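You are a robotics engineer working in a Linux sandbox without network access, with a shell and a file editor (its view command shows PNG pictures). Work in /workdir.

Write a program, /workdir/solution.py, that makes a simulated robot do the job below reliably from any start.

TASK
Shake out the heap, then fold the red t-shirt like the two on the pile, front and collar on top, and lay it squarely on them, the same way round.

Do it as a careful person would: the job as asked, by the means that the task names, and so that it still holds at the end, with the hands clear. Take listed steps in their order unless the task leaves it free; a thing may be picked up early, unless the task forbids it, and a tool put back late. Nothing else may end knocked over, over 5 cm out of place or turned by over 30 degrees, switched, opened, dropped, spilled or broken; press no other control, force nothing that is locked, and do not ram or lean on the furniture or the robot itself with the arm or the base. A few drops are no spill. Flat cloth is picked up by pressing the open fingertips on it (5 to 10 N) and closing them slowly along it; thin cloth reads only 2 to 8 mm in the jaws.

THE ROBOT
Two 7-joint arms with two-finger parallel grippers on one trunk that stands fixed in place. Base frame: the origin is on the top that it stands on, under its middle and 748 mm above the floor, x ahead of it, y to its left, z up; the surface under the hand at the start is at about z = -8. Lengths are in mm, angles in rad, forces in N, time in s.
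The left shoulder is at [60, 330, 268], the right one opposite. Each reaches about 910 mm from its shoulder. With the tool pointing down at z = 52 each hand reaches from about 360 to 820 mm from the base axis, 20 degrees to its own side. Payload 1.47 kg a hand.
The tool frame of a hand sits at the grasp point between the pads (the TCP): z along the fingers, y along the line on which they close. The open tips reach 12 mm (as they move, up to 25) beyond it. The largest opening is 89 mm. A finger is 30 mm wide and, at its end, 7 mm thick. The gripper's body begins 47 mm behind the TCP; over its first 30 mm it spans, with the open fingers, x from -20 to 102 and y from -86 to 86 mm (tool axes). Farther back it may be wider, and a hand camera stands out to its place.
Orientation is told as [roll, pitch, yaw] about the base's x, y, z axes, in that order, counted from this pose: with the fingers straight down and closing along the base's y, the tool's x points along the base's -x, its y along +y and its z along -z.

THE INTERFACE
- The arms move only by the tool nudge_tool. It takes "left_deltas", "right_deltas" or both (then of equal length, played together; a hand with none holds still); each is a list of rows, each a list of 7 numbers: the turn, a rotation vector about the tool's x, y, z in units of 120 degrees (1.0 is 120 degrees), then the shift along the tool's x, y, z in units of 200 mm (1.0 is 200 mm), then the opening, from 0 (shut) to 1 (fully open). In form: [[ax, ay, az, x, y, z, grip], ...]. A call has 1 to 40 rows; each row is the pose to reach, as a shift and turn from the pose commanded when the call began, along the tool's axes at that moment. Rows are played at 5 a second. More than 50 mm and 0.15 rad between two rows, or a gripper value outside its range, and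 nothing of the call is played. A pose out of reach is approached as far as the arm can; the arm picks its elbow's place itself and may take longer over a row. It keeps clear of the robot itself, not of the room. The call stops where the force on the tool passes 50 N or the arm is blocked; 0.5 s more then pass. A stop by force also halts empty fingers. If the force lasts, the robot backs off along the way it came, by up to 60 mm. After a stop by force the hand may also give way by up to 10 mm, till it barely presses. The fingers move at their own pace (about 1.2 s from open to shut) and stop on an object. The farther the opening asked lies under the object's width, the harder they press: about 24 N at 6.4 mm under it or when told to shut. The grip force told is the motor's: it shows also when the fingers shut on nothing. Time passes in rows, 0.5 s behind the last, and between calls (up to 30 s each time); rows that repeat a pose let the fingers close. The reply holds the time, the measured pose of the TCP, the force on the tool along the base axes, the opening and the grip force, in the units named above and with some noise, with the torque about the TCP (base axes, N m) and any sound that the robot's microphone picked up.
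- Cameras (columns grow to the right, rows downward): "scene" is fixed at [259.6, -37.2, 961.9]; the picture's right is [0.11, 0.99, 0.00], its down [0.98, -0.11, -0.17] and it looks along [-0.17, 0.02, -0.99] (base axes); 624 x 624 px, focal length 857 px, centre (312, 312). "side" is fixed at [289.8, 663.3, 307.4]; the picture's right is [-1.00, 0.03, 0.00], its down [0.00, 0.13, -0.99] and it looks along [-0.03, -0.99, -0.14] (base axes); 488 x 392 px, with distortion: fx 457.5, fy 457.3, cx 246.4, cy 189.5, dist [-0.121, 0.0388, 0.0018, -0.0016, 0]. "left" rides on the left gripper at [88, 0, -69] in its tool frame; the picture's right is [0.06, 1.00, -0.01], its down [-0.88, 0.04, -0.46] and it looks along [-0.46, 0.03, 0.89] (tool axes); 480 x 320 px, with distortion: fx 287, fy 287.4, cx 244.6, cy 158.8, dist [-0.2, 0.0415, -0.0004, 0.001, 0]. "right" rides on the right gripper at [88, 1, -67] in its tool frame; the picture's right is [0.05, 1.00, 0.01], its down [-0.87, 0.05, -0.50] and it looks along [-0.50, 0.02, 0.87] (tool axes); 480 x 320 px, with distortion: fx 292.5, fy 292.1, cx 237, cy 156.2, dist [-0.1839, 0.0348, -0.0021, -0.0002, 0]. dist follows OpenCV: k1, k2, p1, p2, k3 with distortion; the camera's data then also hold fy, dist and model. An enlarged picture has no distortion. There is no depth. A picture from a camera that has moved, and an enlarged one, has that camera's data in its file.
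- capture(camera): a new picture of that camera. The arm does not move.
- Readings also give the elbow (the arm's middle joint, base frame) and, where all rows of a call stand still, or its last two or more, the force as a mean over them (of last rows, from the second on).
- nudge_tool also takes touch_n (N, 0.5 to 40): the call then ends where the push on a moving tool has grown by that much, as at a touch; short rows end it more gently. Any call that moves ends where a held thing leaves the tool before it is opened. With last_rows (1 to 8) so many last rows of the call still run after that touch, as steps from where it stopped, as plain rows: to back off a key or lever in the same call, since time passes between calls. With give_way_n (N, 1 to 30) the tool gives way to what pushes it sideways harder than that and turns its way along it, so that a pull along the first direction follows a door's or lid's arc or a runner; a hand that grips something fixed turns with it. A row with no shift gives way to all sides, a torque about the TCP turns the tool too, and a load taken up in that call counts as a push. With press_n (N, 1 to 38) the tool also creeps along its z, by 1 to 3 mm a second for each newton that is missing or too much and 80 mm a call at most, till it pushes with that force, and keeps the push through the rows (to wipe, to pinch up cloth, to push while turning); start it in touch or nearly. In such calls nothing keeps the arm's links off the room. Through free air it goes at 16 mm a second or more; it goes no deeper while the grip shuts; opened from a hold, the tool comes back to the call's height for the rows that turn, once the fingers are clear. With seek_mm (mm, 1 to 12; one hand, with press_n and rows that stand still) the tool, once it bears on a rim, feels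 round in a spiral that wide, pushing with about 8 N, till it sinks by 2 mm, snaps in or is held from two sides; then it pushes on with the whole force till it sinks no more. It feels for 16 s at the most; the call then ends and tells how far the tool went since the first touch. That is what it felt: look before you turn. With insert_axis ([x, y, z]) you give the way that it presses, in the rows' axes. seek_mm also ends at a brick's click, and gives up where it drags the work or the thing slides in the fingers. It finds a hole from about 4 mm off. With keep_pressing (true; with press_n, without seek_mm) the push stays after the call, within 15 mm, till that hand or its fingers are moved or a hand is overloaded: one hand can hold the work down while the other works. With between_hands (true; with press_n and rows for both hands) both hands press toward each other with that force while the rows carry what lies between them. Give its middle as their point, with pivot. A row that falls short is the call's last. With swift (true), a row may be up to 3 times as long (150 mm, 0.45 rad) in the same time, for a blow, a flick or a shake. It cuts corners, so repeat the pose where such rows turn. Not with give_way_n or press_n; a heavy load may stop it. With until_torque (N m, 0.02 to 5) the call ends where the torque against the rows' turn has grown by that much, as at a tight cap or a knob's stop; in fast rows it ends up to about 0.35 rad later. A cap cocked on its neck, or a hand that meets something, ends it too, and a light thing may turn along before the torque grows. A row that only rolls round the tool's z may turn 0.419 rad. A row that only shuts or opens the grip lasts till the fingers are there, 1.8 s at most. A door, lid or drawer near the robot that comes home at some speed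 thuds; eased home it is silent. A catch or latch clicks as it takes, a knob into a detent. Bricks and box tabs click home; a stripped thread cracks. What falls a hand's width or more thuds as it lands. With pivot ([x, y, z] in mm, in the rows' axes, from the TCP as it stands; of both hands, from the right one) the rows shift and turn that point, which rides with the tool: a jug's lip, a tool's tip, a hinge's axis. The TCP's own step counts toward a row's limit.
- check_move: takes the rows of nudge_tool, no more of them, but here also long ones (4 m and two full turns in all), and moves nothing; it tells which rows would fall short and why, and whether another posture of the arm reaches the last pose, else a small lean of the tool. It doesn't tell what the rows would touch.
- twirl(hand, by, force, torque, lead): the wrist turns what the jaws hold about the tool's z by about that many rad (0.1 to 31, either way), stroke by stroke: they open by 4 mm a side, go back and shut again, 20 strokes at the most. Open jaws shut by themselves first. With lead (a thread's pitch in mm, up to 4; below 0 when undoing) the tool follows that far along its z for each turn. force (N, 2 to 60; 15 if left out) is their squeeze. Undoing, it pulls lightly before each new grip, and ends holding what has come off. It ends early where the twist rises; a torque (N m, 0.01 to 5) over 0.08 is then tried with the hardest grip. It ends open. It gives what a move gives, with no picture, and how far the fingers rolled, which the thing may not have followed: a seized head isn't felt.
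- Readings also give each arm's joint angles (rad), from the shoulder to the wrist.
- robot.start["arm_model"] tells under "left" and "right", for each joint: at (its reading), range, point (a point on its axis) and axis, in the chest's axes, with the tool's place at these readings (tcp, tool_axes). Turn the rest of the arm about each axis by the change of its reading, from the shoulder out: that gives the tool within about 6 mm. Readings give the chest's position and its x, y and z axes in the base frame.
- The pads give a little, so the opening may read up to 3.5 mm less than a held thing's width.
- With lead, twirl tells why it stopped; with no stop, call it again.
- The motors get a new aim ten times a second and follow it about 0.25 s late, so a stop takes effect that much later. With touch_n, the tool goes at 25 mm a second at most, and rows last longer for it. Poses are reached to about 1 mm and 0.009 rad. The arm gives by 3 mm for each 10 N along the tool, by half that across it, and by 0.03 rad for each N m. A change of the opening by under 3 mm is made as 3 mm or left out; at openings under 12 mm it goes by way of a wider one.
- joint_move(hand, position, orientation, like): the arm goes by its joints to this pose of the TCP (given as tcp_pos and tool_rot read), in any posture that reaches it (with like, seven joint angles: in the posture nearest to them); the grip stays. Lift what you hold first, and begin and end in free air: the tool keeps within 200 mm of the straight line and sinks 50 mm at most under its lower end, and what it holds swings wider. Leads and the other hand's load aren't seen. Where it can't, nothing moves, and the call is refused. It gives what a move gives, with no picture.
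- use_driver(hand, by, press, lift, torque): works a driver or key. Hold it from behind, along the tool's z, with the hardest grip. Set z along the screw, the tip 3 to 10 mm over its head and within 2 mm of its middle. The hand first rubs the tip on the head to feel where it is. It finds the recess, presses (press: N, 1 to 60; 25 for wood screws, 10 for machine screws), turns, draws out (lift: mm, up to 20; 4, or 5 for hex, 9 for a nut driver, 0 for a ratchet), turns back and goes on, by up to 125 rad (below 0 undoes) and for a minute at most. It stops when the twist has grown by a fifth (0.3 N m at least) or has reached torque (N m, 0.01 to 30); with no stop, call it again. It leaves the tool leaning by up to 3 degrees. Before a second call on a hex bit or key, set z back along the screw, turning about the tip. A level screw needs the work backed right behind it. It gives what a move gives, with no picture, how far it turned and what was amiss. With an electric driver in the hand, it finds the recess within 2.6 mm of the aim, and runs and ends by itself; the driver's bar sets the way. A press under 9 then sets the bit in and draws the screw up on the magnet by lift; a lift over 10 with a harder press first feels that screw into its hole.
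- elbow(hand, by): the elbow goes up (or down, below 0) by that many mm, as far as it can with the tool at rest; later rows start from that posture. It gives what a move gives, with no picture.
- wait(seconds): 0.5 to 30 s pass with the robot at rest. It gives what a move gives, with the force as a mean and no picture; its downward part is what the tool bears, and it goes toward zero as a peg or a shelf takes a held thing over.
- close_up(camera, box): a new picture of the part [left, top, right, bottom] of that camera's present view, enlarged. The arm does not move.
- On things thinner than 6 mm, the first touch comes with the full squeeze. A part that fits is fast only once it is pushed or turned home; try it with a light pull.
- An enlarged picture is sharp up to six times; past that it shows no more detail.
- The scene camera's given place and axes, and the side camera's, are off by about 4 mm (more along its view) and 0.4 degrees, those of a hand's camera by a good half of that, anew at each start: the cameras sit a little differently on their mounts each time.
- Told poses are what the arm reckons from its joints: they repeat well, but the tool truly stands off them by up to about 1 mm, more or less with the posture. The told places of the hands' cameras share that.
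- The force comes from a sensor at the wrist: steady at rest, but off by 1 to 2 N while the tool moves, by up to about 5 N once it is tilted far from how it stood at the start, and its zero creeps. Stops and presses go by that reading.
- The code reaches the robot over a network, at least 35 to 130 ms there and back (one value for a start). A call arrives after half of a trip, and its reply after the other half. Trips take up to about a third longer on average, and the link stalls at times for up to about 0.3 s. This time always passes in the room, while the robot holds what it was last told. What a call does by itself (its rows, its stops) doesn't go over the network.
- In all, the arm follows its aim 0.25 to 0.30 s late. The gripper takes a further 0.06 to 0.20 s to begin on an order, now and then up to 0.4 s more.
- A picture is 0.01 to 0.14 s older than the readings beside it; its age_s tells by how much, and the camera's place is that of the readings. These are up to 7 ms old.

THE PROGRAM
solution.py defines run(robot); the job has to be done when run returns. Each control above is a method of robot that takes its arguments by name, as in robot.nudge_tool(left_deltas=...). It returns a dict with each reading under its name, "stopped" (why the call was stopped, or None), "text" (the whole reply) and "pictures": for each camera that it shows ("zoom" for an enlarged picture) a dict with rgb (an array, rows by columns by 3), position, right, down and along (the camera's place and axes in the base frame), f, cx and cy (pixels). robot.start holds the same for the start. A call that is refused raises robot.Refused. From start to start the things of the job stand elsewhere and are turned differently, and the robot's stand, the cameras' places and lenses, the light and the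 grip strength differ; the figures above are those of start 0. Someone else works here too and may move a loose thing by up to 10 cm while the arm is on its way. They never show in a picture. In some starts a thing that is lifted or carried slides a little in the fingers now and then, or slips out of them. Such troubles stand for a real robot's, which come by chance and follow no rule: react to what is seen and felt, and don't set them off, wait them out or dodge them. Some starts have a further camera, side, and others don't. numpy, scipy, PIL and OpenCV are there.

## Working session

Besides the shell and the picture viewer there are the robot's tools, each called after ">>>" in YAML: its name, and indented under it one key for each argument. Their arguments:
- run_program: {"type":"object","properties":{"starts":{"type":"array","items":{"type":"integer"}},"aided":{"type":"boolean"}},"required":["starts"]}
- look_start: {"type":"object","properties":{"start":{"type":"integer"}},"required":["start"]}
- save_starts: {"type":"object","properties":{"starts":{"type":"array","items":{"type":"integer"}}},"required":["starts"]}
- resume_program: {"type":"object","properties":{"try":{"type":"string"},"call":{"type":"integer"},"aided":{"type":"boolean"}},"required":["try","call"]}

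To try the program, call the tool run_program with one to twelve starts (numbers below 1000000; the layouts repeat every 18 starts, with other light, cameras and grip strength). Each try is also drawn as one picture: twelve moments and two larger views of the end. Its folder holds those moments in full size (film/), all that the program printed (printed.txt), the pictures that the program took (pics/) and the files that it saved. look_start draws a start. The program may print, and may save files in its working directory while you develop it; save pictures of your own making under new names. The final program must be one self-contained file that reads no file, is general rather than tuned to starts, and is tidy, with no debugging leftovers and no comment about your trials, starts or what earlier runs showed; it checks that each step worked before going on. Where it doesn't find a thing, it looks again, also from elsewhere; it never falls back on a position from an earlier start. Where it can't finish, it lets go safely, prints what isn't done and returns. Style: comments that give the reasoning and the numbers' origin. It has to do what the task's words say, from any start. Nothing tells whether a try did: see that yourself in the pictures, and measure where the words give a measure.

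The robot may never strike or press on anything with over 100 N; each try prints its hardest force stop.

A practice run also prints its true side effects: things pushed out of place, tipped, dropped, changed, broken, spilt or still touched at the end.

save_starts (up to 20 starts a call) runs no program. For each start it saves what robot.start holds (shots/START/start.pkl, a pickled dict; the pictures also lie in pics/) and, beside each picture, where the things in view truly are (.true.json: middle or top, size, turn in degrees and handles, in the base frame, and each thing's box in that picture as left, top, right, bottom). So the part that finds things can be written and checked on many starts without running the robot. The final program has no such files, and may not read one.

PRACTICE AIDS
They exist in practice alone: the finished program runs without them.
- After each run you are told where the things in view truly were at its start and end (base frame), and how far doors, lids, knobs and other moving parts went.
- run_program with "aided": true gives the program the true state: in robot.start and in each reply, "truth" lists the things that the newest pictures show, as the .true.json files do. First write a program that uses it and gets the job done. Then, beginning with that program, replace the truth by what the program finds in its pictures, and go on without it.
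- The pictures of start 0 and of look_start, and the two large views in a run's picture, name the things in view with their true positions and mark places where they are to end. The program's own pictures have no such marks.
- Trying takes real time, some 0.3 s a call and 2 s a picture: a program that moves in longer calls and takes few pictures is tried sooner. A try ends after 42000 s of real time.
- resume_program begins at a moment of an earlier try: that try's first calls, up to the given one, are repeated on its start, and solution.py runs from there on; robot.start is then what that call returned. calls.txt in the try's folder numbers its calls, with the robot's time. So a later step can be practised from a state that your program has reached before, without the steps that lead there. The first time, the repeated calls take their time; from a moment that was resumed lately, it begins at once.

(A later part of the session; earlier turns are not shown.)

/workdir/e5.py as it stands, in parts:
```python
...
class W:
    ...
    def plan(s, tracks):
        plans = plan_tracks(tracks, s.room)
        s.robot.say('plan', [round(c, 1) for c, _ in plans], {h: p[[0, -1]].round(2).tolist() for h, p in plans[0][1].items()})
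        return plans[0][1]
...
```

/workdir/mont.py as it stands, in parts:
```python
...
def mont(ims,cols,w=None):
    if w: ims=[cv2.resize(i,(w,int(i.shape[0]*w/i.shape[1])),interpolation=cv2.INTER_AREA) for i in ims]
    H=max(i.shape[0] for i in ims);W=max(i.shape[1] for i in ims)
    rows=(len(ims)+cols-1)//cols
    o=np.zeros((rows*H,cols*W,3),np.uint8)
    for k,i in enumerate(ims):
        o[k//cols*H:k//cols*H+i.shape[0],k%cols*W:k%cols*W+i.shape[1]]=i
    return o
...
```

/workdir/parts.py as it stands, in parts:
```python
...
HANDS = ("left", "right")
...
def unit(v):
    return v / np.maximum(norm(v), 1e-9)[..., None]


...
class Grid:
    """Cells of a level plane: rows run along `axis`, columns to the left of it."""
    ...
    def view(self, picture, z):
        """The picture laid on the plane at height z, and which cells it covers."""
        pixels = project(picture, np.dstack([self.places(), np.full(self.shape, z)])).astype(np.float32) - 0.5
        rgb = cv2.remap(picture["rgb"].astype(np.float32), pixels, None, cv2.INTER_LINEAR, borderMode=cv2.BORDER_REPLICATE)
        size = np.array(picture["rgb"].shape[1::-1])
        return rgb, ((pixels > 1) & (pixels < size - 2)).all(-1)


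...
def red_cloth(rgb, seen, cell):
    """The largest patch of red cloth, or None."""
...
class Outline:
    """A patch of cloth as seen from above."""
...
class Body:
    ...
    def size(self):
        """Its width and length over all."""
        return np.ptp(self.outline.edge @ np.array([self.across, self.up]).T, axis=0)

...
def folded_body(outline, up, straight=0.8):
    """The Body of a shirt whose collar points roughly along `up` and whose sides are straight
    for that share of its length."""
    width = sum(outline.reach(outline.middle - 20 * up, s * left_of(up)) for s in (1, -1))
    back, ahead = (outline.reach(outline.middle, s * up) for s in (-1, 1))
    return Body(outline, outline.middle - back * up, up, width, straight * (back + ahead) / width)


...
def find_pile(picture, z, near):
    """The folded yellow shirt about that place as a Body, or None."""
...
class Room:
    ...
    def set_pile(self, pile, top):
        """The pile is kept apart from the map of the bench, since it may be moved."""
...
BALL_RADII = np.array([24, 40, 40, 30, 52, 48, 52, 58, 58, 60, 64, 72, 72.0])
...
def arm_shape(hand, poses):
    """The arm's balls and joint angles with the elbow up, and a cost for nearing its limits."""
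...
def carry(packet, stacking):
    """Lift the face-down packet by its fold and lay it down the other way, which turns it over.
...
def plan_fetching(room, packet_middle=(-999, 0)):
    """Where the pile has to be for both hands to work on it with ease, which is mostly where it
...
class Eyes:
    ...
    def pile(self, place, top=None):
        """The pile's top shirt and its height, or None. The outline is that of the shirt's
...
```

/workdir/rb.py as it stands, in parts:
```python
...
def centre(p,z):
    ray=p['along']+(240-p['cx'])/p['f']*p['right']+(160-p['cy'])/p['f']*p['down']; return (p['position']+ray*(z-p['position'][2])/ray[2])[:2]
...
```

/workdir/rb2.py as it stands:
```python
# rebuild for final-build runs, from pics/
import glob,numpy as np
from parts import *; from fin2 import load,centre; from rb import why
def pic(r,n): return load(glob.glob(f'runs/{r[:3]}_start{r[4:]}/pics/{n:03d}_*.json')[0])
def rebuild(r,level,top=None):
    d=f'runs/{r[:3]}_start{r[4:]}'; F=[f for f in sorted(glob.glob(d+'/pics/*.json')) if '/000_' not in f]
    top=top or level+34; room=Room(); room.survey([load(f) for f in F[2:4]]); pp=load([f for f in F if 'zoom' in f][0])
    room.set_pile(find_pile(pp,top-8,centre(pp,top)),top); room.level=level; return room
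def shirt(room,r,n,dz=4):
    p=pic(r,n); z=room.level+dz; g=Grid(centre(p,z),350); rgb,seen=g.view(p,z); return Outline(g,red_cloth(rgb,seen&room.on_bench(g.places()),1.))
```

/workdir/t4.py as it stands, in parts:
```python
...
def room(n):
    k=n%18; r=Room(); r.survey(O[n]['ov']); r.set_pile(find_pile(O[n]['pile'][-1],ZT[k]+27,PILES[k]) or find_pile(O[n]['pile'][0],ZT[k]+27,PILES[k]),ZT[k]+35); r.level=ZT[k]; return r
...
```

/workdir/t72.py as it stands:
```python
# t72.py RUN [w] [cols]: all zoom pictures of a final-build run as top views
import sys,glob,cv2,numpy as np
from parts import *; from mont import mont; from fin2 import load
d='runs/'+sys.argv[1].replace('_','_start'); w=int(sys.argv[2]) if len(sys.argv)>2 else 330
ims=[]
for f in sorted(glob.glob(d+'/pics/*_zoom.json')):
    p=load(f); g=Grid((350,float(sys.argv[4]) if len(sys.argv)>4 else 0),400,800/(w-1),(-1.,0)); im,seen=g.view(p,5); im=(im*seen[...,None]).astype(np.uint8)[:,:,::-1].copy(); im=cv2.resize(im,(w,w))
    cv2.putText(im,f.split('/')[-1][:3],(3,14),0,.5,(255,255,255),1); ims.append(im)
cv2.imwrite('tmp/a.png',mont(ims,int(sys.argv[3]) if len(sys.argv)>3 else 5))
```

View /workdir/tmp/a.png

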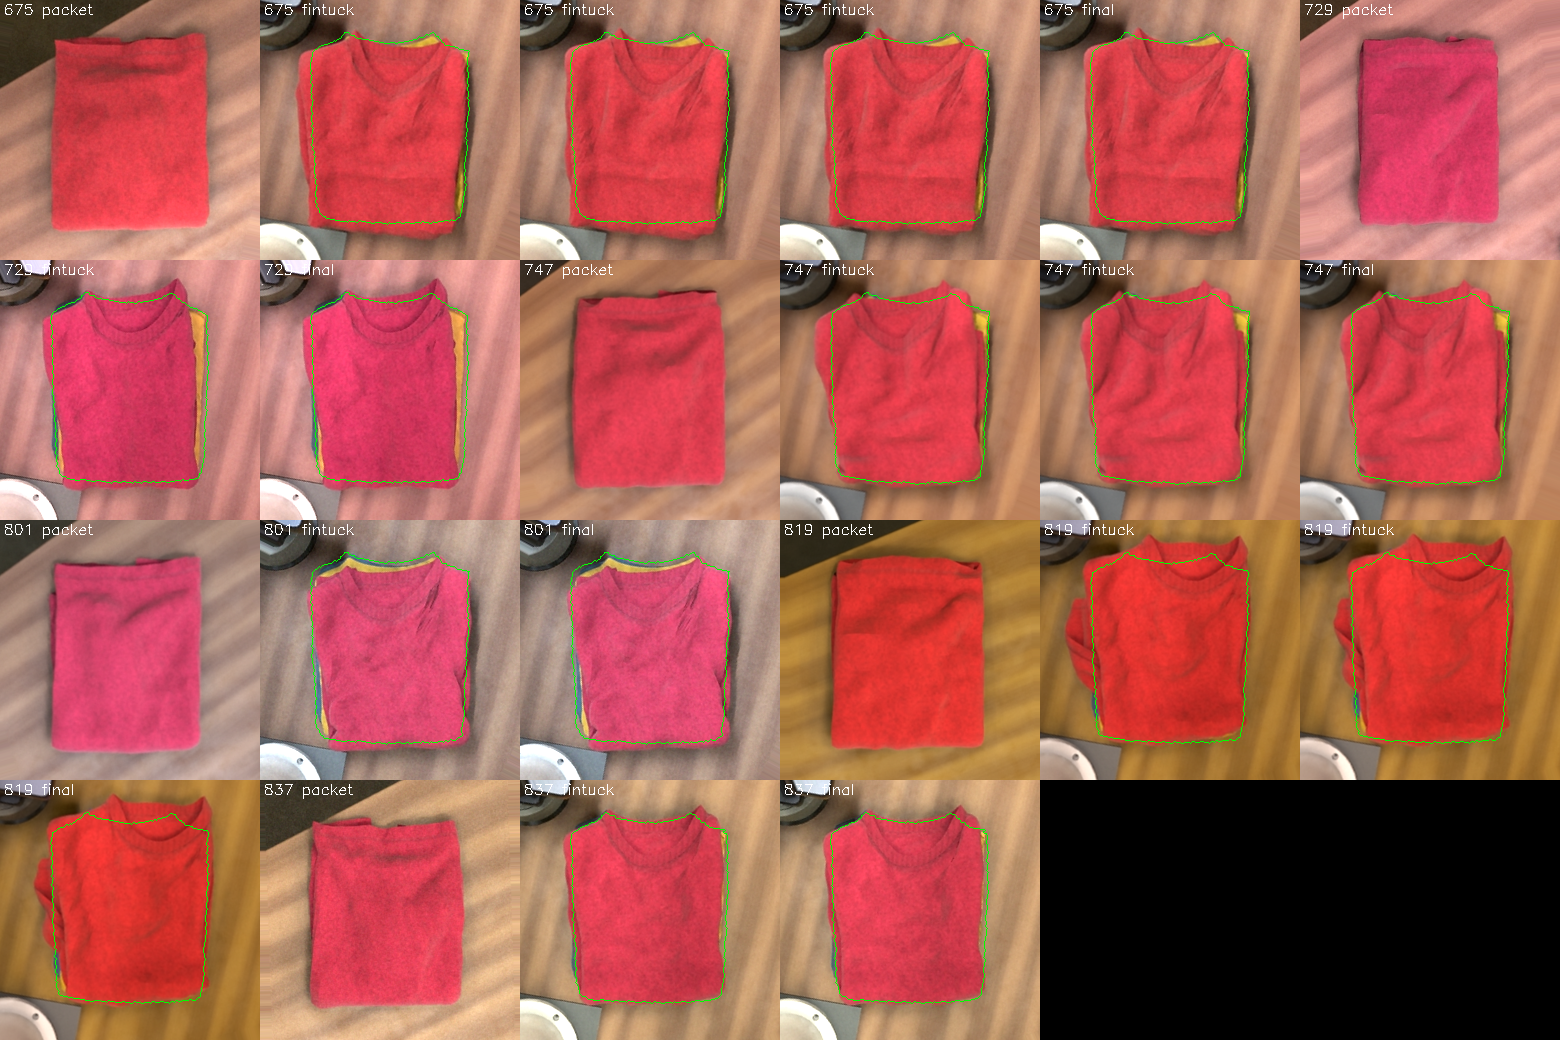

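>>> run_program:
  starts: [850,851,852,853,854,855,856,857,858,859,860,861]

```text
start 850: the program ran to its end; ended at 347 s after 168 calls; force stops 0; side effects: none; picture: runs/045_start850/film.png
truly, at the start (base frame, mm): red t-shirt middle [355.0, -35.0, 22.0], its own corners (two of the hem, then the upper outer ends) [[285.0, -72.0, -8.0], [347.0, -35.0, -8.0], [441.0, -104.0, -8.0], [272.0, 12.0, -8.0]], the middle of its top edge [440.0, -20.0, -4.0], 20% lying open; red banana plug middle [357.0, -442.0, -4.0], turned -24.0 degrees; folded yellow t-shirt middle [354.0, 171.0, 20.0]; red banana plug middle [334.0, -396.0, -4.0], turned -42.0 degrees; blue banana plug middle [382.0, -532.0, -4.0], turned -89.0 degrees; folded blue t-shirt middle [358.0, 178.0, 0.0]; blue banana plug middle [383.0, -590.0, -4.0], turned -89.0 degrees; red patch lead middle [275.0, -485.0, -7.0]; blue patch lead middle [284.0, -564.0, -7.0]; wiring chart middle [662.0, -724.0, 123.0], turned -89.0 degrees
truly, at the end (base frame, mm): red t-shirt middle [351.0, 177.0, 32.0], its own corners (two of the hem, then the upper outer ends) [[440.0, 231.0, 37.0], [447.0, 137.0, 32.0], [367.0, 147.0, 30.0], [367.0, 209.0, 31.0]], the middle of its top edge [454.0, 181.0, 31.0], 24% lying open; folded yellow t-shirt middle [353.0, 172.0, 14.0]; folded blue t-shirt middle [358.0, 178.0, -2.0]; red patch lead middle [275.0, -485.0, -7.0]; blue patch lead middle [284.0, -564.0, -7.0]; red banana plug middle [357.0, -442.0, -4.0], turned -24.0 degrees; red banana plug middle [334.0, -396.0, -4.0], turned -42.0 degrees; blue banana plug middle [382.0, -532.0, -4.0], turned -89.0 degrees; blue banana plug middle [383.0, -590.0, -4.0], turned -89.0 degrees
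The red shirt lies folded on the pile.

start 851: the program ran to its end; ended at 316 s after 171 calls; force stops 0; side effects: none; picture: runs/045_start851/film.png
truly, at the start (base frame, mm): red t-shirt middle [367.0, 34.0, 31.0], its own corners (two of the hem, then the upper outer ends) [[289.0, 52.0, 1.0], [361.0, 39.0, 1.0], [385.0, -75.0, 0.0], [336.0, 123.0, 0.0]], the middle of its top edge [440.0, -13.0, 5.0], 21% lying open; red banana plug middle [352.0, -314.0, 5.0], turned -99.0 degrees; folded yellow t-shirt middle [419.0, 327.0, 29.0]; red patch lead middle [234.0, -328.0, 2.0]; red banana plug middle [302.0, -393.0, 5.0], turned -100.0 degrees; folded blue t-shirt middle [428.0, 329.0, 9.0]; blue banana plug middle [330.0, -478.0, 5.0], turned -96.0 degrees
truly, at the end (base frame, mm): red t-shirt middle [410.0, 329.0, 41.0], its own corners (two of the hem, then the upper outer ends) [[502.0, 302.0, 43.0], [462.0, 227.0, 39.0], [413.0, 257.0, 49.0], [435.0, 342.0, 41.0]], the middle of its top edge [499.0, 279.0, 40.0], 24% lying open; folded yellow t-shirt middle [419.0, 327.0, 23.0]; blue patch lead middle [228.0, -497.0, 2.0]; folded blue t-shirt middle [427.0, 329.0, 7.0]; blue banana plug middle [323.0, -536.0, 5.0], turned -96.0 degrees; blue banana plug middle [330.0, -478.0, 5.0], turned -96.0 degrees; red banana plug middle [302.0, -393.0, 5.0], turned -100.0 degrees; red patch lead middle [234.0, -328.0, 2.0]
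The red shirt lies folded on the pile.

start 852: the program ran to its end; ended at 380 s after 188 calls; force stops 0; side effects: none; picture: runs/045_start852/film.png
truly, at the start (base frame, mm): red t-shirt middle [376.0, -197.0, 27.0], its own corners (two of the hem, then the upper outer ends) [[300.0, -175.0, -3.0], [371.0, -192.0, -3.0], [390.0, -307.0, -3.0], [349.0, -107.0, -3.0]], the middle of its top edge [447.0, -247.0, 1.0], 21% lying open; red banana plug middle [383.0, -487.0, 2.0], turned -104.0 degrees; red banana plug middle [397.0, -528.0, 1.0], turned -96.0 degrees; red patch lead middle [293.0, -496.0, -2.0]; blue banana plug middle [366.0, -643.0, 2.0], turned -50.0 degrees; blue banana plug middle [274.0, -571.0, 1.0], turned -36.0 degrees; blue patch lead middle [253.0, -676.0, -2.0]; folded yellow t-shirt middle [263.0, 139.0, 26.0]; folded blue t-shirt middle [269.0, 133.0, 6.0]; wiring chart middle [590.0, -827.0, 128.0], turned -95.0 degrees
truly, at the end (base frame, mm): red t-shirt middle [266.0, 136.0, 38.0], its own corners (two of the hem, then the upper outer ends) [[298.0, 50.0, 36.0], [220.0, 45.0, 35.0], [232.0, 102.0, 37.0], [306.0, 132.0, 34.0]], the middle of its top edge [273.0, 36.0, 38.0], 25% lying open; folded yellow t-shirt middle [264.0, 141.0, 20.0]; folded blue t-shirt middle [269.0, 134.0, 4.0]; red patch lead middle [293.0, -496.0, -2.0]; blue banana plug middle [274.0, -571.0, 1.0], turned -36.0 degrees; red banana plug middle [383.0, -487.0, 2.0], turned -104.0 degrees; red banana plug middle [397.0, -528.0, 1.0], turned -96.0 degrees; blue patch lead middle [253.0, -676.0, -2.0]; blue banana plug middle [366.0, -643.0, 2.0], turned -50.0 degrees
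The red shirt lies folded on the pile.

start 853: the program ran to its end; ended at 383 s after 198 calls; force stops 0; side effects: none; picture: runs/045_start853/film.png
truly, at the start (base frame, mm): red t-shirt middle [328.0, -42.0, 29.0], its own corners (two of the hem, then the upper outer ends) [[251.0, -61.0, -1.0], [321.0, -40.0, -1.0], [394.0, -131.0, -2.0], [260.0, 24.0, -2.0]], the middle of its top edge [415.0, -50.0, 2.0], 20% lying open; folded yellow t-shirt middle [294.0, 311.0, 27.0]; red banana plug middle [389.0, -391.0, 3.0], turned -101.0 degrees; folded blue t-shirt middle [299.0, 318.0, 7.0]; red banana plug middle [356.0, -409.0, 3.0], turned -77.0 degrees; red patch lead middle [277.0, -391.0, 0.0]; blue banana plug middle [405.0, -465.0, 3.0], turned -75.0 degrees; blue banana plug middle [413.0, -526.0, 3.0], turned -112.0 degrees; blue patch lead middle [315.0, -512.0, 0.0]
truly, at the end (base frame, mm): red t-shirt middle [259.0, 308.0, 42.0], its own corners (two of the hem, then the upper outer ends) [[373.0, 327.0, 47.0], [375.0, 298.0, 46.0], [263.0, 230.0, 39.0], [243.0, 304.0, 43.0]], the middle of its top edge [356.0, 330.0, 54.0], 24% lying open; folded yellow t-shirt middle [294.0, 311.0, 22.0]
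Starting over: the shirt's edges are not on the pile's.
Setback: the arms cannot do that where the shirt lies.
Starting over: the shirt's edges are not on the pile's.
Setback: the arms cannot do that where the shirt lies.
Starting over: the shirt's edges are not on the pile's.
Setback: the arms cannot do that where the shirt lies.
The job is not done: the shirt's edges are not on the pile's.

start 854: the program ran to its end; ended at 338 s after 172 calls; force stops 0; side effects: none; picture: runs/045_start854/film.png
truly, at the start (base frame, mm): red t-shirt middle [196.0, 151.0, 24.0], its own corners (two of the hem, then the upper outer ends) [[275.0, 144.0, -6.0], [203.0, 147.0, -6.0], [161.0, 256.0, -7.0], [240.0, 67.0, -7.0]], the middle of its top edge [117.0, 185.0, -3.0], 21% lying open; red patch lead middle [234.0, 505.0, -5.0]; red banana plug middle [177.0, 461.0, -2.0], turned 87.0 degrees; blue patch lead middle [221.0, 651.0, -5.0]; blue banana plug middle [169.0, 585.0, -2.0], turned 115.0 degrees; folded yellow t-shirt middle [286.0, -213.0, 22.0]; red banana plug middle [115.0, 490.0, -2.0], turned 111.0 degrees; folded blue t-shirt middle [280.0, -219.0, 2.0]
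truly, at the end (base frame, mm): red t-shirt middle [304.0, -221.0, 34.0], its own corners (two of the hem, then the upper outer ends) [[191.0, -256.0, 41.0], [202.0, -184.0, 42.0], [270.0, -165.0, 29.0], [298.0, -263.0, 29.0]], the middle of its top edge [201.0, -220.0, 35.0], 25% lying open; folded yellow t-shirt middle [288.0, -215.0, 15.0]; folded blue t-shirt middle [280.0, -220.0, 0.0]; red patch lead middle [234.0, 505.0, -5.0]; red banana plug middle [177.0, 461.0, -2.0], turned 87.0 degrees; red banana plug middle [115.0, 490.0, -2.0], turned 111.0 degrees
truly, parts that move: door bolt slides from 0 (shut) to 40 (open) mm: 0 at the start, 0 to 0 on the way, 0 at the end
The red shirt lies folded on the pile.

start 855: the program ran to its end; ended at 405 s after 199 calls; force stops 0; side effects: none; picture: runs/045_start855/film.png
truly, at the start (base frame, mm): red t-shirt middle [286.0, 184.0, 29.0], its own corners (two of the hem, then the upper outer ends) [[365.0, 176.0, -1.0], [292.0, 180.0, -1.0], [253.0, 290.0, -2.0], [328.0, 100.0, -2.0]], the middle of its top edge [207.0, 220.0, 3.0], 21% lying open; red patch lead middle [288.0, 514.0, 0.0]; red banana plug middle [235.0, 588.0, 3.0], turned 56.0 degrees; blue patch lead middle [329.0, 673.0, 0.0]; blue banana plug middle [247.0, 658.0, 3.0], turned 81.0 degrees; red banana plug middle [167.0, 520.0, 3.0], turned 80.0 degrees; folded yellow t-shirt middle [177.0, -125.0, 27.0]; folded blue t-shirt middle [170.0, -120.0, 7.0]
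truly, at the end (base frame, mm): red t-shirt middle [174.0, -141.0, 40.0], its own corners (two of the hem, then the upper outer ends) [[96.0, -46.0, 41.0], [194.0, -45.0, 36.0], [187.0, -98.0, 37.0], [146.0, -93.0, 39.0]], the middle of its top edge [171.0, -41.0, 37.0], 24% lying open; folded yellow t-shirt middle [178.0, -126.0, 22.0]; folded blue t-shirt middle [170.0, -120.0, 5.0]; red patch lead middle [288.0, 514.0, 0.0]; red banana plug middle [167.0, 520.0, 3.0], turned 80.0 degrees; red banana plug middle [235.0, 588.0, 3.0], turned 56.0 degrees
truly, parts that move: door bolt slides from 0 (shut) to 40 (open) mm: 0 at the start, 0 to 0 on the way, 0 at the end
The red shirt lies folded on the pile.

start 856: the program ran to its end; ended at 670 s after 288 calls; force stops 1, the hardest at 52 N; side effects: none; picture: runs/045_start856/film.png
truly, at the start (base frame, mm): red t-shirt middle [178.0, -176.0, 28.0], its own corners (two of the hem, then the upper outer ends) [[102.0, -198.0, -3.0], [171.0, -174.0, -3.0], [249.0, -261.0, -3.0], [107.0, -113.0, -3.0]], the middle of its top edge [265.0, -179.0, 1.0], 20% lying open; blue banana plug middle [271.0, -560.0, 2.0], turned -40.0 degrees; red banana plug middle [262.0, -413.0, 2.0], turned -72.0 degrees; blue banana plug middle [216.0, -597.0, 2.0], turned -20.0 degrees; red banana plug middle [194.0, -545.0, 2.0], turned -102.0 degrees; wiring chart middle [560.0, -751.0, 129.0], turned -83.0 degrees; folded yellow t-shirt middle [156.0, 158.0, 26.0]; red patch lead middle [140.0, -463.0, -1.0]; blue patch lead middle [183.0, -646.0, -1.0]; folded blue t-shirt middle [161.0, 165.0, 6.0]
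truly, at the end (base frame, mm): red t-shirt middle [133.0, 162.0, 39.0], its own corners (two of the hem, then the upper outer ends) [[239.0, 231.0, 44.0], [240.0, 125.0, 38.0], [167.0, 145.0, 35.0], [161.0, 218.0, 34.0]], the middle of its top edge [245.0, 177.0, 38.0], 24% lying open; folded yellow t-shirt middle [153.0, 161.0, 20.0]; folded blue t-shirt middle [159.0, 167.0, 4.0]; red banana plug middle [194.0, -545.0, 2.0], turned -102.0 degrees; blue banana plug middle [271.0, -560.0, 2.0], turned -40.0 degrees; red banana plug middle [262.0, -413.0, 2.0], turned -72.0 degrees; blue banana plug middle [216.0, -597.0, 2.0], turned -20.0 degrees; red patch lead middle [140.0, -463.0, -1.0]; blue patch lead middle [183.0, -646.0, -1.0]
Trying again: something lies under a finger.
The red shirt lies folded on the pile.

start 857: the program ran to its end; ended at 377 s after 174 calls; force stops 0; side effects: none; picture: runs/045_start857/film.png
truly, at the start (base frame, mm): red t-shirt middle [363.0, -182.0, 27.0], its own corners (two of the hem, then the upper outer ends) [[285.0, -192.0, -3.0], [357.0, -179.0, -3.0], [419.0, -278.0, -3.0], [304.0, -109.0, -3.0]], the middle of its top edge [448.0, -200.0, 1.0], 20% lying open; red banana plug middle [322.0, -450.0, 1.0], turned -88.0 degrees; blue banana plug middle [358.0, -558.0, 1.0], turned -80.0 degrees; red banana plug middle [318.0, -507.0, 1.0], turned -82.0 degrees; blue banana plug middle [340.0, -622.0, 1.0], turned -87.0 degrees; red patch lead middle [222.0, -485.0, -2.0]; blue patch lead middle [251.0, -594.0, -2.0]; folded yellow t-shirt middle [269.0, 92.0, 25.0]; folded blue t-shirt middle [275.0, 98.0, 5.0]; wiring chart middle [594.0, -816.0, 128.0], turned -92.0 degrees
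truly, at the end (base frame, mm): red t-shirt middle [255.0, 100.0, 38.0], its own corners (two of the hem, then the upper outer ends) [[336.0, 160.0, 33.0], [342.0, 87.0, 35.0], [290.0, 63.0, 40.0], [280.0, 151.0, 36.0]], the middle of its top edge [375.0, 93.0, 46.0], 27% lying open; folded yellow t-shirt middle [268.0, 99.0, 19.0]; red patch lead middle [222.0, -485.0, -2.0]; red banana plug middle [318.0, -507.0, 1.0], turned -82.0 degrees; folded blue t-shirt middle [275.0, 104.0, 3.0]; red banana plug middle [322.0, -450.0, 1.0], turned -88.0 degrees
truly, parts that move: door bolt slides from 0 (shut) to 40 (open) mm: 0 at the start, 0 to 0 on the way, 0 at the end
The red shirt lies folded on the pile.

start 858: the program ran to its end; ended at 342 s after 179 calls; force stops 0; side effects: none; picture: runs/045_start858/film.png
truly, at the start (base frame, mm): red t-shirt middle [386.0, -13.0, 25.0], its own corners (two of the hem, then the upper outer ends) [[308.0, -27.0, -6.0], [379.0, -10.0, -6.0], [447.0, -105.0, -6.0], [323.0, 57.0, -6.0]], the middle of its top edge [472.0, -26.0, -2.0], 21% lying open; red banana plug middle [460.0, -278.0, -1.0], turned -84.0 degrees; red banana plug middle [471.0, -330.0, -1.0], turned -75.0 degrees; red patch lead middle [369.0, -322.0, -4.0]; folded yellow t-shirt middle [376.0, 313.0, 23.0]; folded blue t-shirt middle [376.0, 321.0, 3.0]; blue banana plug middle [467.0, -447.0, -1.0], turned -114.0 degrees; blue patch lead middle [371.0, -445.0, -4.0]; blue banana plug middle [464.0, -497.0, -1.0], turned -102.0 degrees
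truly, at the end (base frame, mm): red t-shirt middle [373.0, 313.0, 36.0], its own corners (two of the hem, then the upper outer ends) [[431.0, 411.0, 36.0], [463.0, 355.0, 31.0], [367.0, 369.0, 32.0], [411.0, 304.0, 34.0]], the middle of its top edge [451.0, 376.0, 40.0], 25% lying open; folded yellow t-shirt middle [375.0, 311.0, 16.0]; folded blue t-shirt middle [376.0, 321.0, 1.0]; blue patch lead middle [371.0, -445.0, -4.0]
truly, parts that move: door bolt slides from 0 (shut) to 40 (open) mm: 0 at the start, 0 to 0 on the way, 0 at the end
The red shirt lies folded on the pile.

start 859: the program ran to its end; ended at 490 s after 216 calls; force stops 0; side effects: none; picture: runs/045_start859/film.png
truly, at the start (base frame, mm): red t-shirt middle [290.0, 210.0, 27.0], its own corners (two of the hem, then the upper outer ends) [[212.0, 197.0, -3.0], [283.0, 213.0, -3.0], [350.0, 118.0, -3.0], [227.0, 280.0, -3.0]], the middle of its top edge [376.0, 197.0, 1.0], 21% lying open; red banana plug middle [280.0, -93.0, 1.0], turned -89.0 degrees; red banana plug middle [269.0, -115.0, 1.0], turned -98.0 degrees; blue banana plug middle [329.0, -169.0, 1.0], turned -75.0 degrees; folded yellow t-shirt middle [148.0, 537.0, 25.0]; folded blue t-shirt middle [155.0, 542.0, 5.0]; red patch lead middle [179.0, -100.0, 0.0]
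truly, at the end (base frame, mm): red t-shirt middle [152.0, 538.0, 38.0], its own corners (two of the hem, then the upper outer ends) [[271.0, 579.0, 42.0], [254.0, 474.0, 36.0], [184.0, 486.0, 46.0], [187.0, 534.0, 33.0]], the middle of its top edge [243.0, 519.0, 49.0], 25% lying open; folded yellow t-shirt middle [146.0, 539.0, 19.0]; folded blue t-shirt middle [153.0, 544.0, 3.0]
The red shirt lies folded on the pile.

start 860: the program ran to its end; ended at 393 s after 195 calls; force stops 0; side effects: none; picture: runs/045_start860/film.png
truly, at the start (base frame, mm): red t-shirt middle [337.0, 6.0, 22.0], its own corners (two of the hem, then the upper outer ends) [[259.0, -6.0, -8.0], [330.0, 9.0, -8.0], [395.0, -89.0, -8.0], [276.0, 78.0, -8.0]], the middle of its top edge [423.0, -10.0, -4.0], 21% lying open; folded yellow t-shirt middle [317.0, 232.0, 20.0]; red banana plug middle [322.0, -315.0, -4.0], turned -82.0 degrees; folded blue t-shirt middle [317.0, 240.0, 0.0]; red banana plug middle [304.0, -403.0, -4.0], turned -90.0 degrees; red patch lead middle [215.0, -359.0, -7.0]; blue banana plug middle [284.0, -491.0, -4.0], turned -97.0 degrees
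truly, at the end (base frame, mm): red t-shirt middle [297.0, 226.0, 32.0], its own corners (two of the hem, then the upper outer ends) [[353.0, 339.0, 39.0], [400.0, 274.0, 35.0], [340.0, 199.0, 32.0], [291.0, 251.0, 34.0]], the middle of its top edge [377.0, 287.0, 34.0], 25% lying open; folded yellow t-shirt middle [318.0, 233.0, 14.0]; folded blue t-shirt middle [318.0, 241.0, -2.0]; blue banana plug middle [284.0, -491.0, -4.0], turned -97.0 degrees; blue banana plug middle [277.0, -549.0, -4.0], turned -97.0 degrees; blue patch lead middle [182.0, -509.0, -7.0]; red banana plug middle [304.0, -403.0, -4.0], turned -90.0 degrees; red patch lead middle [215.0, -359.0, -7.0]
The red shirt lies folded on the pile.

start 861: the program ran to its end; ended at 382 s after 186 calls; force stops 0; side effects: none; picture: runs/045_start861/film.png
truly, at the start (base frame, mm): red t-shirt middle [275.0, -99.0, 30.0], its own corners (two of the hem, then the upper outer ends) [[196.0, -91.0, -1.0], [269.0, -94.0, -1.0], [309.0, -204.0, -1.0], [232.0, -14.0, -1.0]], the middle of its top edge [354.0, -133.0, 3.0], 21% lying open; red banana plug middle [302.0, -404.0, 3.0], turned -59.0 degrees; red banana plug middle [291.0, -511.0, 4.0], turned -73.0 degrees; blue banana plug middle [293.0, -533.0, 3.0], turned -83.0 degrees; red patch lead middle [203.0, -473.0, 0.0]; folded yellow t-shirt middle [341.0, 303.0, 28.0]; folded blue t-shirt middle [346.0, 309.0, 8.0]
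truly, at the end (base frame, mm): red t-shirt middle [324.0, 307.0, 41.0], its own corners (two of the hem, then the upper outer ends) [[424.0, 333.0, 45.0], [425.0, 265.0, 41.0], [355.0, 291.0, 34.0], [353.0, 279.0, 43.0]], the middle of its top edge [432.0, 315.0, 40.0], 25% lying open; folded yellow t-shirt middle [340.0, 302.0, 22.0]; red banana plug middle [291.0, -511.0, 4.0], turned -73.0 degrees; folded blue t-shirt middle [346.0, 309.0, 6.0]; blue banana plug middle [293.0, -533.0, 3.0], turned -83.0 degrees; red patch lead middle [203.0, -473.0, 0.0]; blue patch lead middle [182.0, -571.0, 0.0]; red banana plug middle [302.0, -404.0, 3.0], turned -59.0 degrees; blue banana plug middle [265.0, -626.0, 4.0], turned -98.0 degrees
The red shirt lies folded on the pile.
```

```bash
cd /workdir; OMP_NUM_THREADS=1 timeout 500 python3 fin2.py '044_*,045_*' 280 5; cat runs/045_start856/printed.txt; grep -n -i "stop\|force" runs/045_start856/calls.txt | cut -c1-250 | head; head -3 runs/045_start856/calls.txt | cut -c1-200
```

```text
849 edges [13.  1. 10. -8.] size [ 2. 16.] turn 6.0 out 9
850 edges [ 1. -9.  3. -3.] size [-1. -8.] turn -0.0 out 6
851 edges [ 0. -4. -1. -5.] size [-11.  -3.] turn 3.0 out 4
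852 edges [17. -9.  3.  1.] size [5. 7.] turn 1.0 out 3
853 edges [-26.  23.   4.   1.] size [ 1. -4.] turn 2.0 out 15
854 edges [-3.  5. 10. -2.] size [-3. -2.] turn 7.0 out 3
855 edges [-11.   8.   4.  -5.] size [-1. -2.] turn 1.0 out 6
856 edges [-6.  6.  2. -9.] size [-8. -1.] turn 0.0 out 3
857 edges [ 6.  6.  4. -7.] size [-3. 12.] turn 0.0 out 8
858 edges [ 8. -5.  4. -3.] size [ 4. -1.] turn 3.0 out 5
859 edges [ 11. -11.   2.  -2.] size [-1.  1.] turn 3.0 out 5
860 edges [-7.  6.  7. -6.] size [-1. -2.] turn -1.0 out 3
861 edges [-0.  9.  6.  6.] size [11. 12.] turn -4.0 out 4
Trying again: something lies under a finger.
The red shirt lies folded on the pile.
1 0.1 s capture
2 0.2 s capture
3 4.5 s joint_move
```

View /workdir/tmp/a.png

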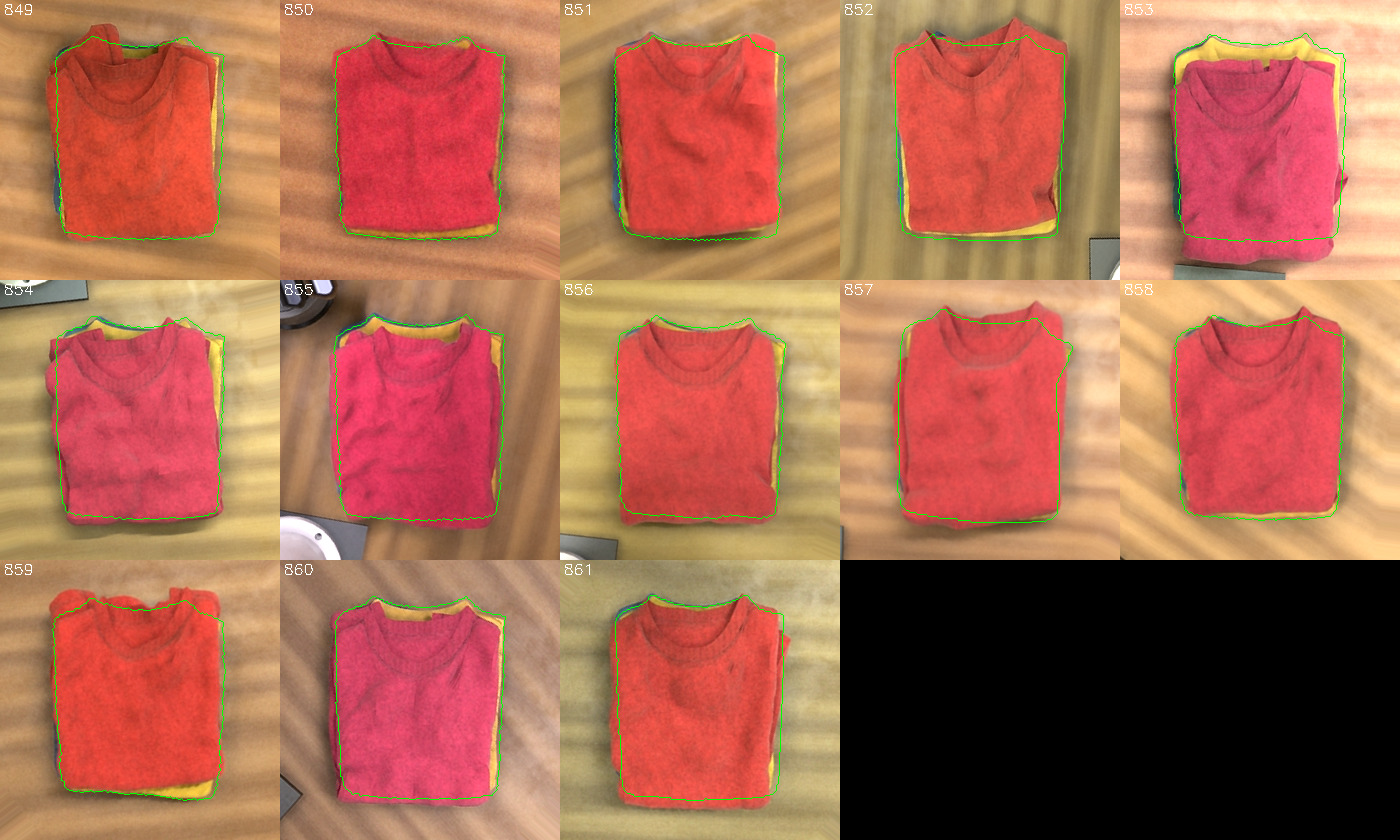

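```bash
cd /workdir; for r in 044_start849 045_start853 045_start859 045_start856; do echo $r; ls runs/$r/pics/*.png | xargs -n1 basename | sed 's/.png//; s/_zoom/Z/; s/_left/l/; s/_right/r/' | tr '\n' ' '; echo; done; cat t53.py; python3 t72.py 045_856 270 6 -50
```

```text
044_start849
000l 000r 000_scene 000_side 001l 002r 006l 007r 011l 012Z 014l 015Z 028r 029Z 037l 038r 058r 062r 063Z 070l 071r 089r 090Z 091Z 094r 095Z 101l 102r 114r 115Z 120l 121r 133r 134Z 140l 141r 152l 153Z 157r 158Z 163l 164r 171l 172r 174l 175r 190l 191Z 194l 195Z 196Z 
045_start853
000l 000r 000_scene 000_side 001l 002r 006l 007r 012l 013Z 016l 017Z 030r 031Z 039l 040r 060r 061Z 067l 068r 086r 087Z 088Z 091r 092Z 098l 099r 111r 112Z 117l 118r 130r 131Z 136l 137r 149l 150Z 154r 155Z 160l 161r 168l 169r 171l 172r 187l 188Z 191l 192Z 193Z 196l 197Z 203l 204Z 205Z 208l 209Z 214l 215Z 216Z 219l 220Z 226l 227Z 228Z 
045_start859
000l 000r 000_scene 000_side 001l 002r 006l 007r 011l 014l 015Z 018l 019Z 031l 032Z 040l 041r 062l 063Z 070l 071r 089l 090Z 091Z 095l 096Z 109l 110r 124l 125Z 133l 134r 147l 148Z 154l 155r 168l 169Z 181l 182Z 185l 186Z 193l 194r 200l 201r 203l 204r 209l 210r 226l 227Z 230l 231Z 232Z 235l 236Z 247l 248Z 
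045_start856
000l 000r 000_scene 000_side 001l 002r 006l 007r 012l 013Z 016l 017Z 031r 032Z 040l 041r 062r 066r 067Z 076l 077r 098r 099Z 100Z 107l 108r 125r 126Z 127Z 131r 132Z 138l 139r 152r 153Z 160l 161r 173r 174Z 181l 182r 196l 197Z 223l 224Z 228r 229Z 236l 237r 247l 248Z 251r 252Z 260l 261r 268l 269r 271l 272r 288l 289Z 301l 302Z 305l 306Z 307Z 310l 311Z 324l 325Z 
# lengths by stage, from pics/
from fin2 import *; from data import ZT; import pickle,os
from multiprocessing import Pool
def f(d):
  try:
    n=int(d.split('start')[1].split('_')[0]); lev=ZT[n%18]; top=lev+34; F=sorted(glob.glob(d+'/pics/*_zoom.json')); Z=[load(x) for x in F]
    Y=[i for i,p in enumerate(Z) if np.median(redness(p['rgb'][130:190,210:270].astype(float)))<0.05]
    j=Y[-1]; pile=find_pile(Z[j],top-8,centre(Z[j],top))
    on=[i for i in range(j+1,len(Z)) if norm(centre(Z[i],top)-pile.outline.middle)<45]
    def body(i,z,up=None):
        g=Grid(centre(Z[i],z),300); o=Outline(g,red_cloth(*g.view(Z[i],z),1.))
        if up is not None: return folded_body(o,up)
        _,size,a=cv2.minAreaRect(o.edge.astype(np.float32)); a=np.radians(a)+(PI/2 if size[1]>size[0] else 0)
        return min((folded_body(o,heading(a+k*PI)) for k in (0,1)),key=lambda b:b.roughness)
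    s=j
    while s in Y: s-=1
    strip=body(s,lev+7); pk=body(on[0]-1,lev+12,strip.up)
    k=max(i for i in on if i+1<len(Z) and 320/Z[i+1]['f']*(Z[i+1]['position'][2]-top)<215)
    ways=np.array([pile.up,-pile.up]).T; e=lambda b:((b.outline.edge@ways).max(0)-(pile.outline.edge@ways).max(0)).round().astype(int)
    a,b=body(on[0],top+10,pile.up),body(k,top+10,pile.up)
    return dict(n=n,L=n%18,pile=round(pile.length),psz=round(pile.size()[1]),strip=round(strip.length),pk=round(pk.length),pksz=round(pk.size()[1]),first=round(a.size()[1]),flen=round(a.length),e0=e(a),e1=e(b),turn=round(np.degrees(wrap(angle_of(pile.up)-angle_of(-pk.up)))))
  except Exception as x: return None
if __name__=='__main__':
    R=[r for r in Pool(2).map(f,sorted(sum((glob.glob(f'runs/{g}') for g in sys.argv[1].split(',')),[]))) if r]
    print(*R[0].keys(),'gain')
    for r in sorted(R,key=lambda r:r['first']-r['psz']): print(*r.values(),r['first']-r['pksz'])
    for k in ('pile','psz','strip','pk','pksz','first','flen'): print(k,np.mean([r[k] for r in R]).round(1),np.std([r[k] for r in R]).round(1),end='; ')
```

View /workdir/tmp/a.png

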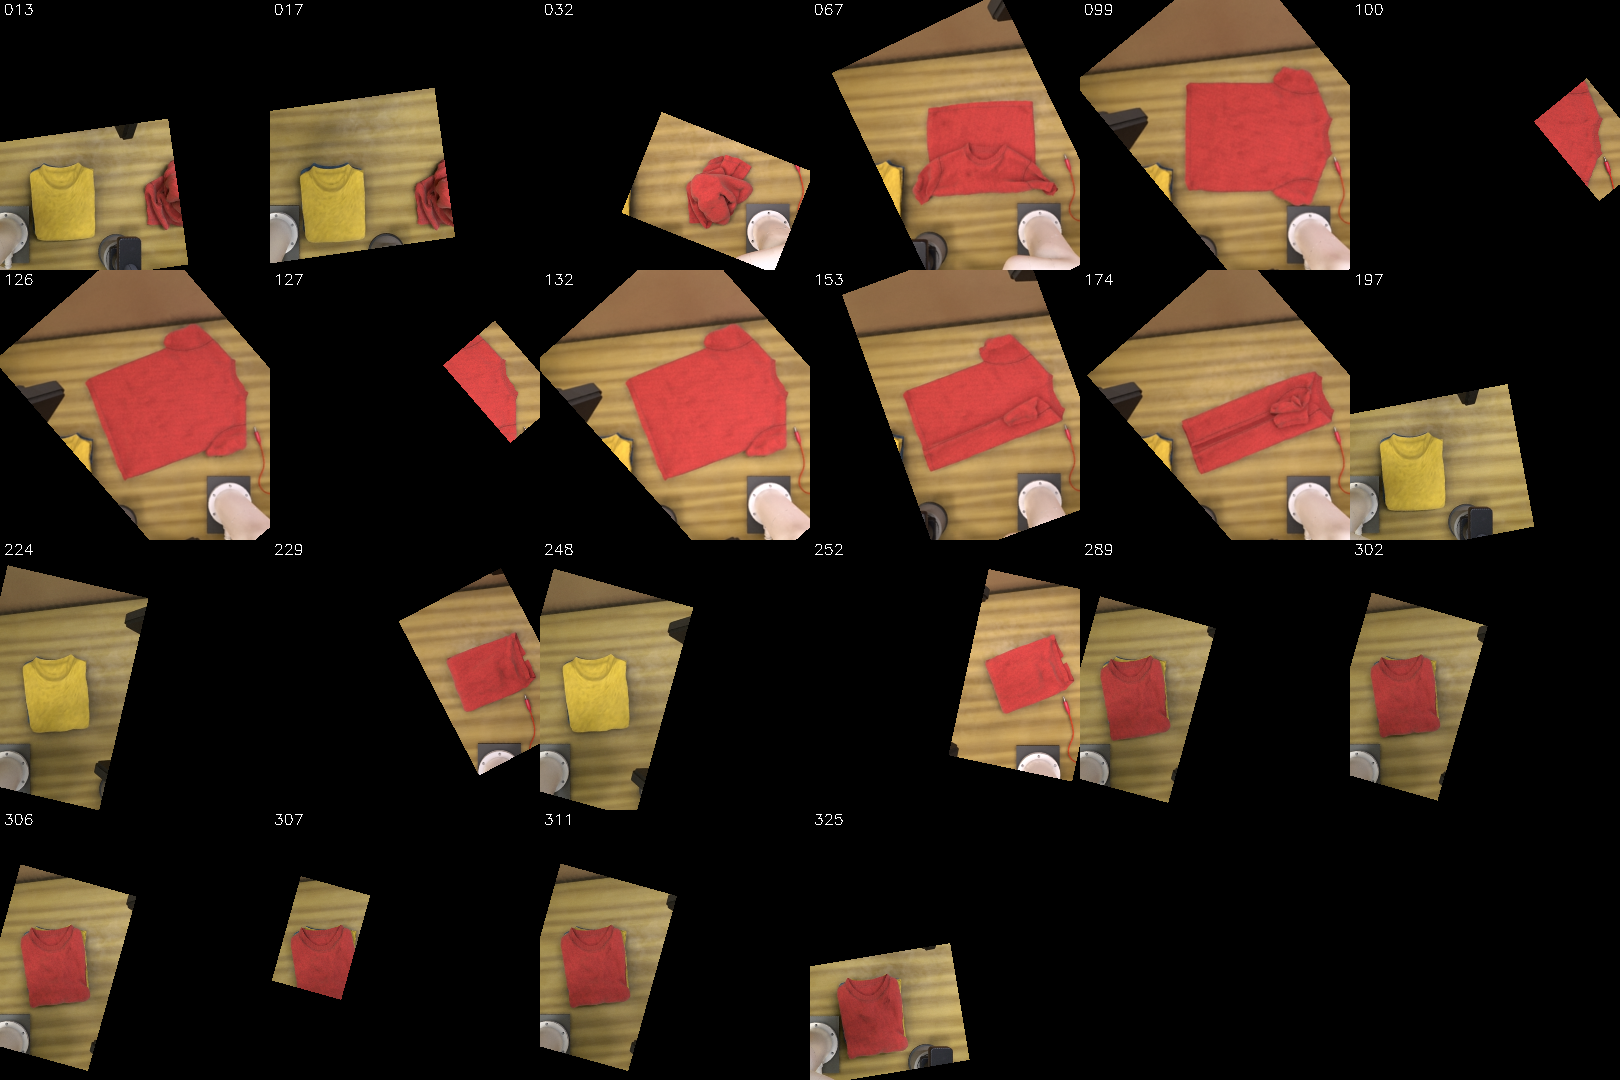

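```bash
cd /workdir; cat > t78.py <<'E'
from rb2 import *; from data import ZT; from mont import mont
r='045_856'; room=rebuild(r,ZT[10]); print(room.depth,room.ahead,room.walled)
p=pic(r,224); room.set_pile(find_pile(p,room.pile_top-8,centre(p,room.pile_top)),room.pile_top)
st=plan_fetching(room)[1]
for n,cs in((229,(236,237)),(252,(260,261))):
    b=folded_body(shirt(room,r,n,12),unit(np.array([.35,-.94])))
    c,grips,tracks=carry(b,st); plan=why(tracks,room); print(n,c,[(g.held,g.opening) for g in grips])
    for h in HANDS: B=arm_shape(h,plan[h][0])[0]; print(h,plan[h][0],'wall gap',(room.depth-B[:,:2]@room.ahead-BALL_RADII).round(),'cam',B[3])
    for k in cs: print(k,pic(r,k)['position'])
ims=[]
for r,L,ns in (('044_849',3,(134,153,158,174,175,191)),('045_853',7,(131,150,155,171,172,188)),('045_859',13,(148,182,186,203,204,227))):
    lev=ZT[L]; top=lev+34; p=pic(r,ns[1]); pile=find_pile(p,top-8,centre(p,top))
    p=pic(r,ns[0]); g=Grid(centre(p,lev),300); o=Outline(g,red_cloth(*g.view(p,lev+7),1.)); q=pic(r,ns[2]); g=Grid(centre(q,lev),300); o2=Outline(g,red_cloth(*g.view(q,lev+12),1.))
    s=folded_body(o,unit(o2.middle-o.middle)); k=folded_body(o2,s.up); print(r,'pile',pile.length,'strip',s.length,s.width,'packet',k.length,k.size())
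    for p,g,z in [(p,Grid(o.middle,250,500/299,-s.up),lev+7),(q,Grid(o2.middle,150,300/299,-s.up),lev+12)]+[(pic(r,n),Grid(pile.outline.middle+30*pile.up,150,300/299,-pile.up),top+15) for n in ns[3:]]:
        im,seen=g.view(p,z); im=cv2.resize((im*seen[...,None]).astype(np.uint8)[:,:,::-1].copy(),(300,300))
        if z>top: cv2.polylines(im,[(((pile.outline.edge-g.origin)@g.axes.T/g.cell)[:,::-1]).round().astype(np.int32)],True,(0,255,0),1)
        cv2.putText(im,r,(3,14),0,.5,(255,255,255),1); ims.append(im)
cv2.imwrite('tmp/a.png',mont(ims,5))
E
OMP_NUM_THREADS=1 timeout 400 python3 t78.py; grep -n "" runs/045_start856/calls.txt | sed -n 205,225p | cut -d: -f2 | tr '\n' ';'
```

```text
563.9999999999998 [0.99 0.11] True
total 93
l strain [0 0 0 0 0 0 0 0 0 0 1 2 1] room [0 0 0 0 0 0 0 0 0 0 0 0 0]
r strain [0 0 0 0 0 0 0 0 0 0 0 0 3] room [0 0 0 1 0 0 0 0 0 0 0 0 0]
gap [ 7 24 22 29 34 42 42 37 37 36 36 19  1]
between [ 2 23 21 27 31 42 39 37 36 36 25  4  1]
229 93.3472009720001 [(array([ 273.6 , -248.21]), np.float64(44.0)), (array([ 382.42, -207.19]), np.float64(43.0))]
left [ 266.74 -230.49   -4.3     3.51   -0.25    0.23   44.  ] wall gap [306. 297. 311. 231. 313. 322. 332. 308. 319. 328. 335. 350. 373.] cam [ 324.69 -176.8   106.23]
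right [ 375.75 -189.93   -4.3     3.51    0.17    0.39   43.  ] wall gap [183. 145. 163.  81. 137. 121. 104. 154. 196. 235. 272. 358. 414.] cam [ 471.   -128.4    66.21]
236 [ 328.5 -161.4  174.1]
237 [ 466.  -138.1  137.2]
total 93
l strain [0 0 0 0 0 0 0 0 0 0 1 2 1] room [0 0 0 0 0 0 0 0 0 0 0 0 0]
r strain [0 0 0 0 0 0 0 0 0 0 0 0 3] room [0 0 0 0 0 0 0 0 0 0 0 0 0]
gap [ 7 24 22 29 34 42 42 37 37 36 36 19  1]
between [ 2 23 21 27 31 42 39 37 36 36 25  4  1]
252 93.45994564914069 [(array([ 267.73, -243.51]), np.float64(44.0)), (array([ 376.5 , -202.34]), np.float64(43.0))]
left [ 260.85 -225.8    -4.3     3.51   -0.25    0.23   44.  ] wall gap [311. 303. 317. 237. 318. 328. 337. 311. 322. 331. 338. 352. 374.] cam [ 318.73 -172.03  106.23]
right [ 369.8  -185.1    -4.3     3.51    0.17    0.39   43.  ] wall gap [189. 150. 168.  86. 142. 126. 109. 159. 200. 239. 276. 360. 415.] cam [ 464.96 -123.42   66.21]
260 [ 322.2 -156.4  174.4]
261 [ 462.  -132.3  136.4]
044_849 pile 217.5 strip 443.5 164.44444444444446 packet 236.5 [178.46 239.26]
045_853 pile 221.5 strip 440.5 163.0151515151515 packet 233.5 [172.48 235.13]
045_859 pile 211.5 strip 437.5 175.0625 packet 230.5 [183.28 232.5 ]
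205 515.3 s nudge_tool;206 516.6 s nudge_tool;207 519.0 s joint_move;208 521.1 s joint_move;209 521.2 s capture;210 521.3 s close_up;211 535.4 s joint_move;212 538.9 s joint_move;213 539.0 s capture;214 539.1 s close_up;215 543.2 s joint_move;216 545.9 s joint_move;217 548.8 s joint_move;218 548.9 s check_move;219 550.6 s nudge_tool;220 551.5 s elbow;221 551.6 s capture;222 551.7 s capture;223 552.7 s nudge_tool;224 553.6 s elbow;225 554.8 s nudge_tool;
```

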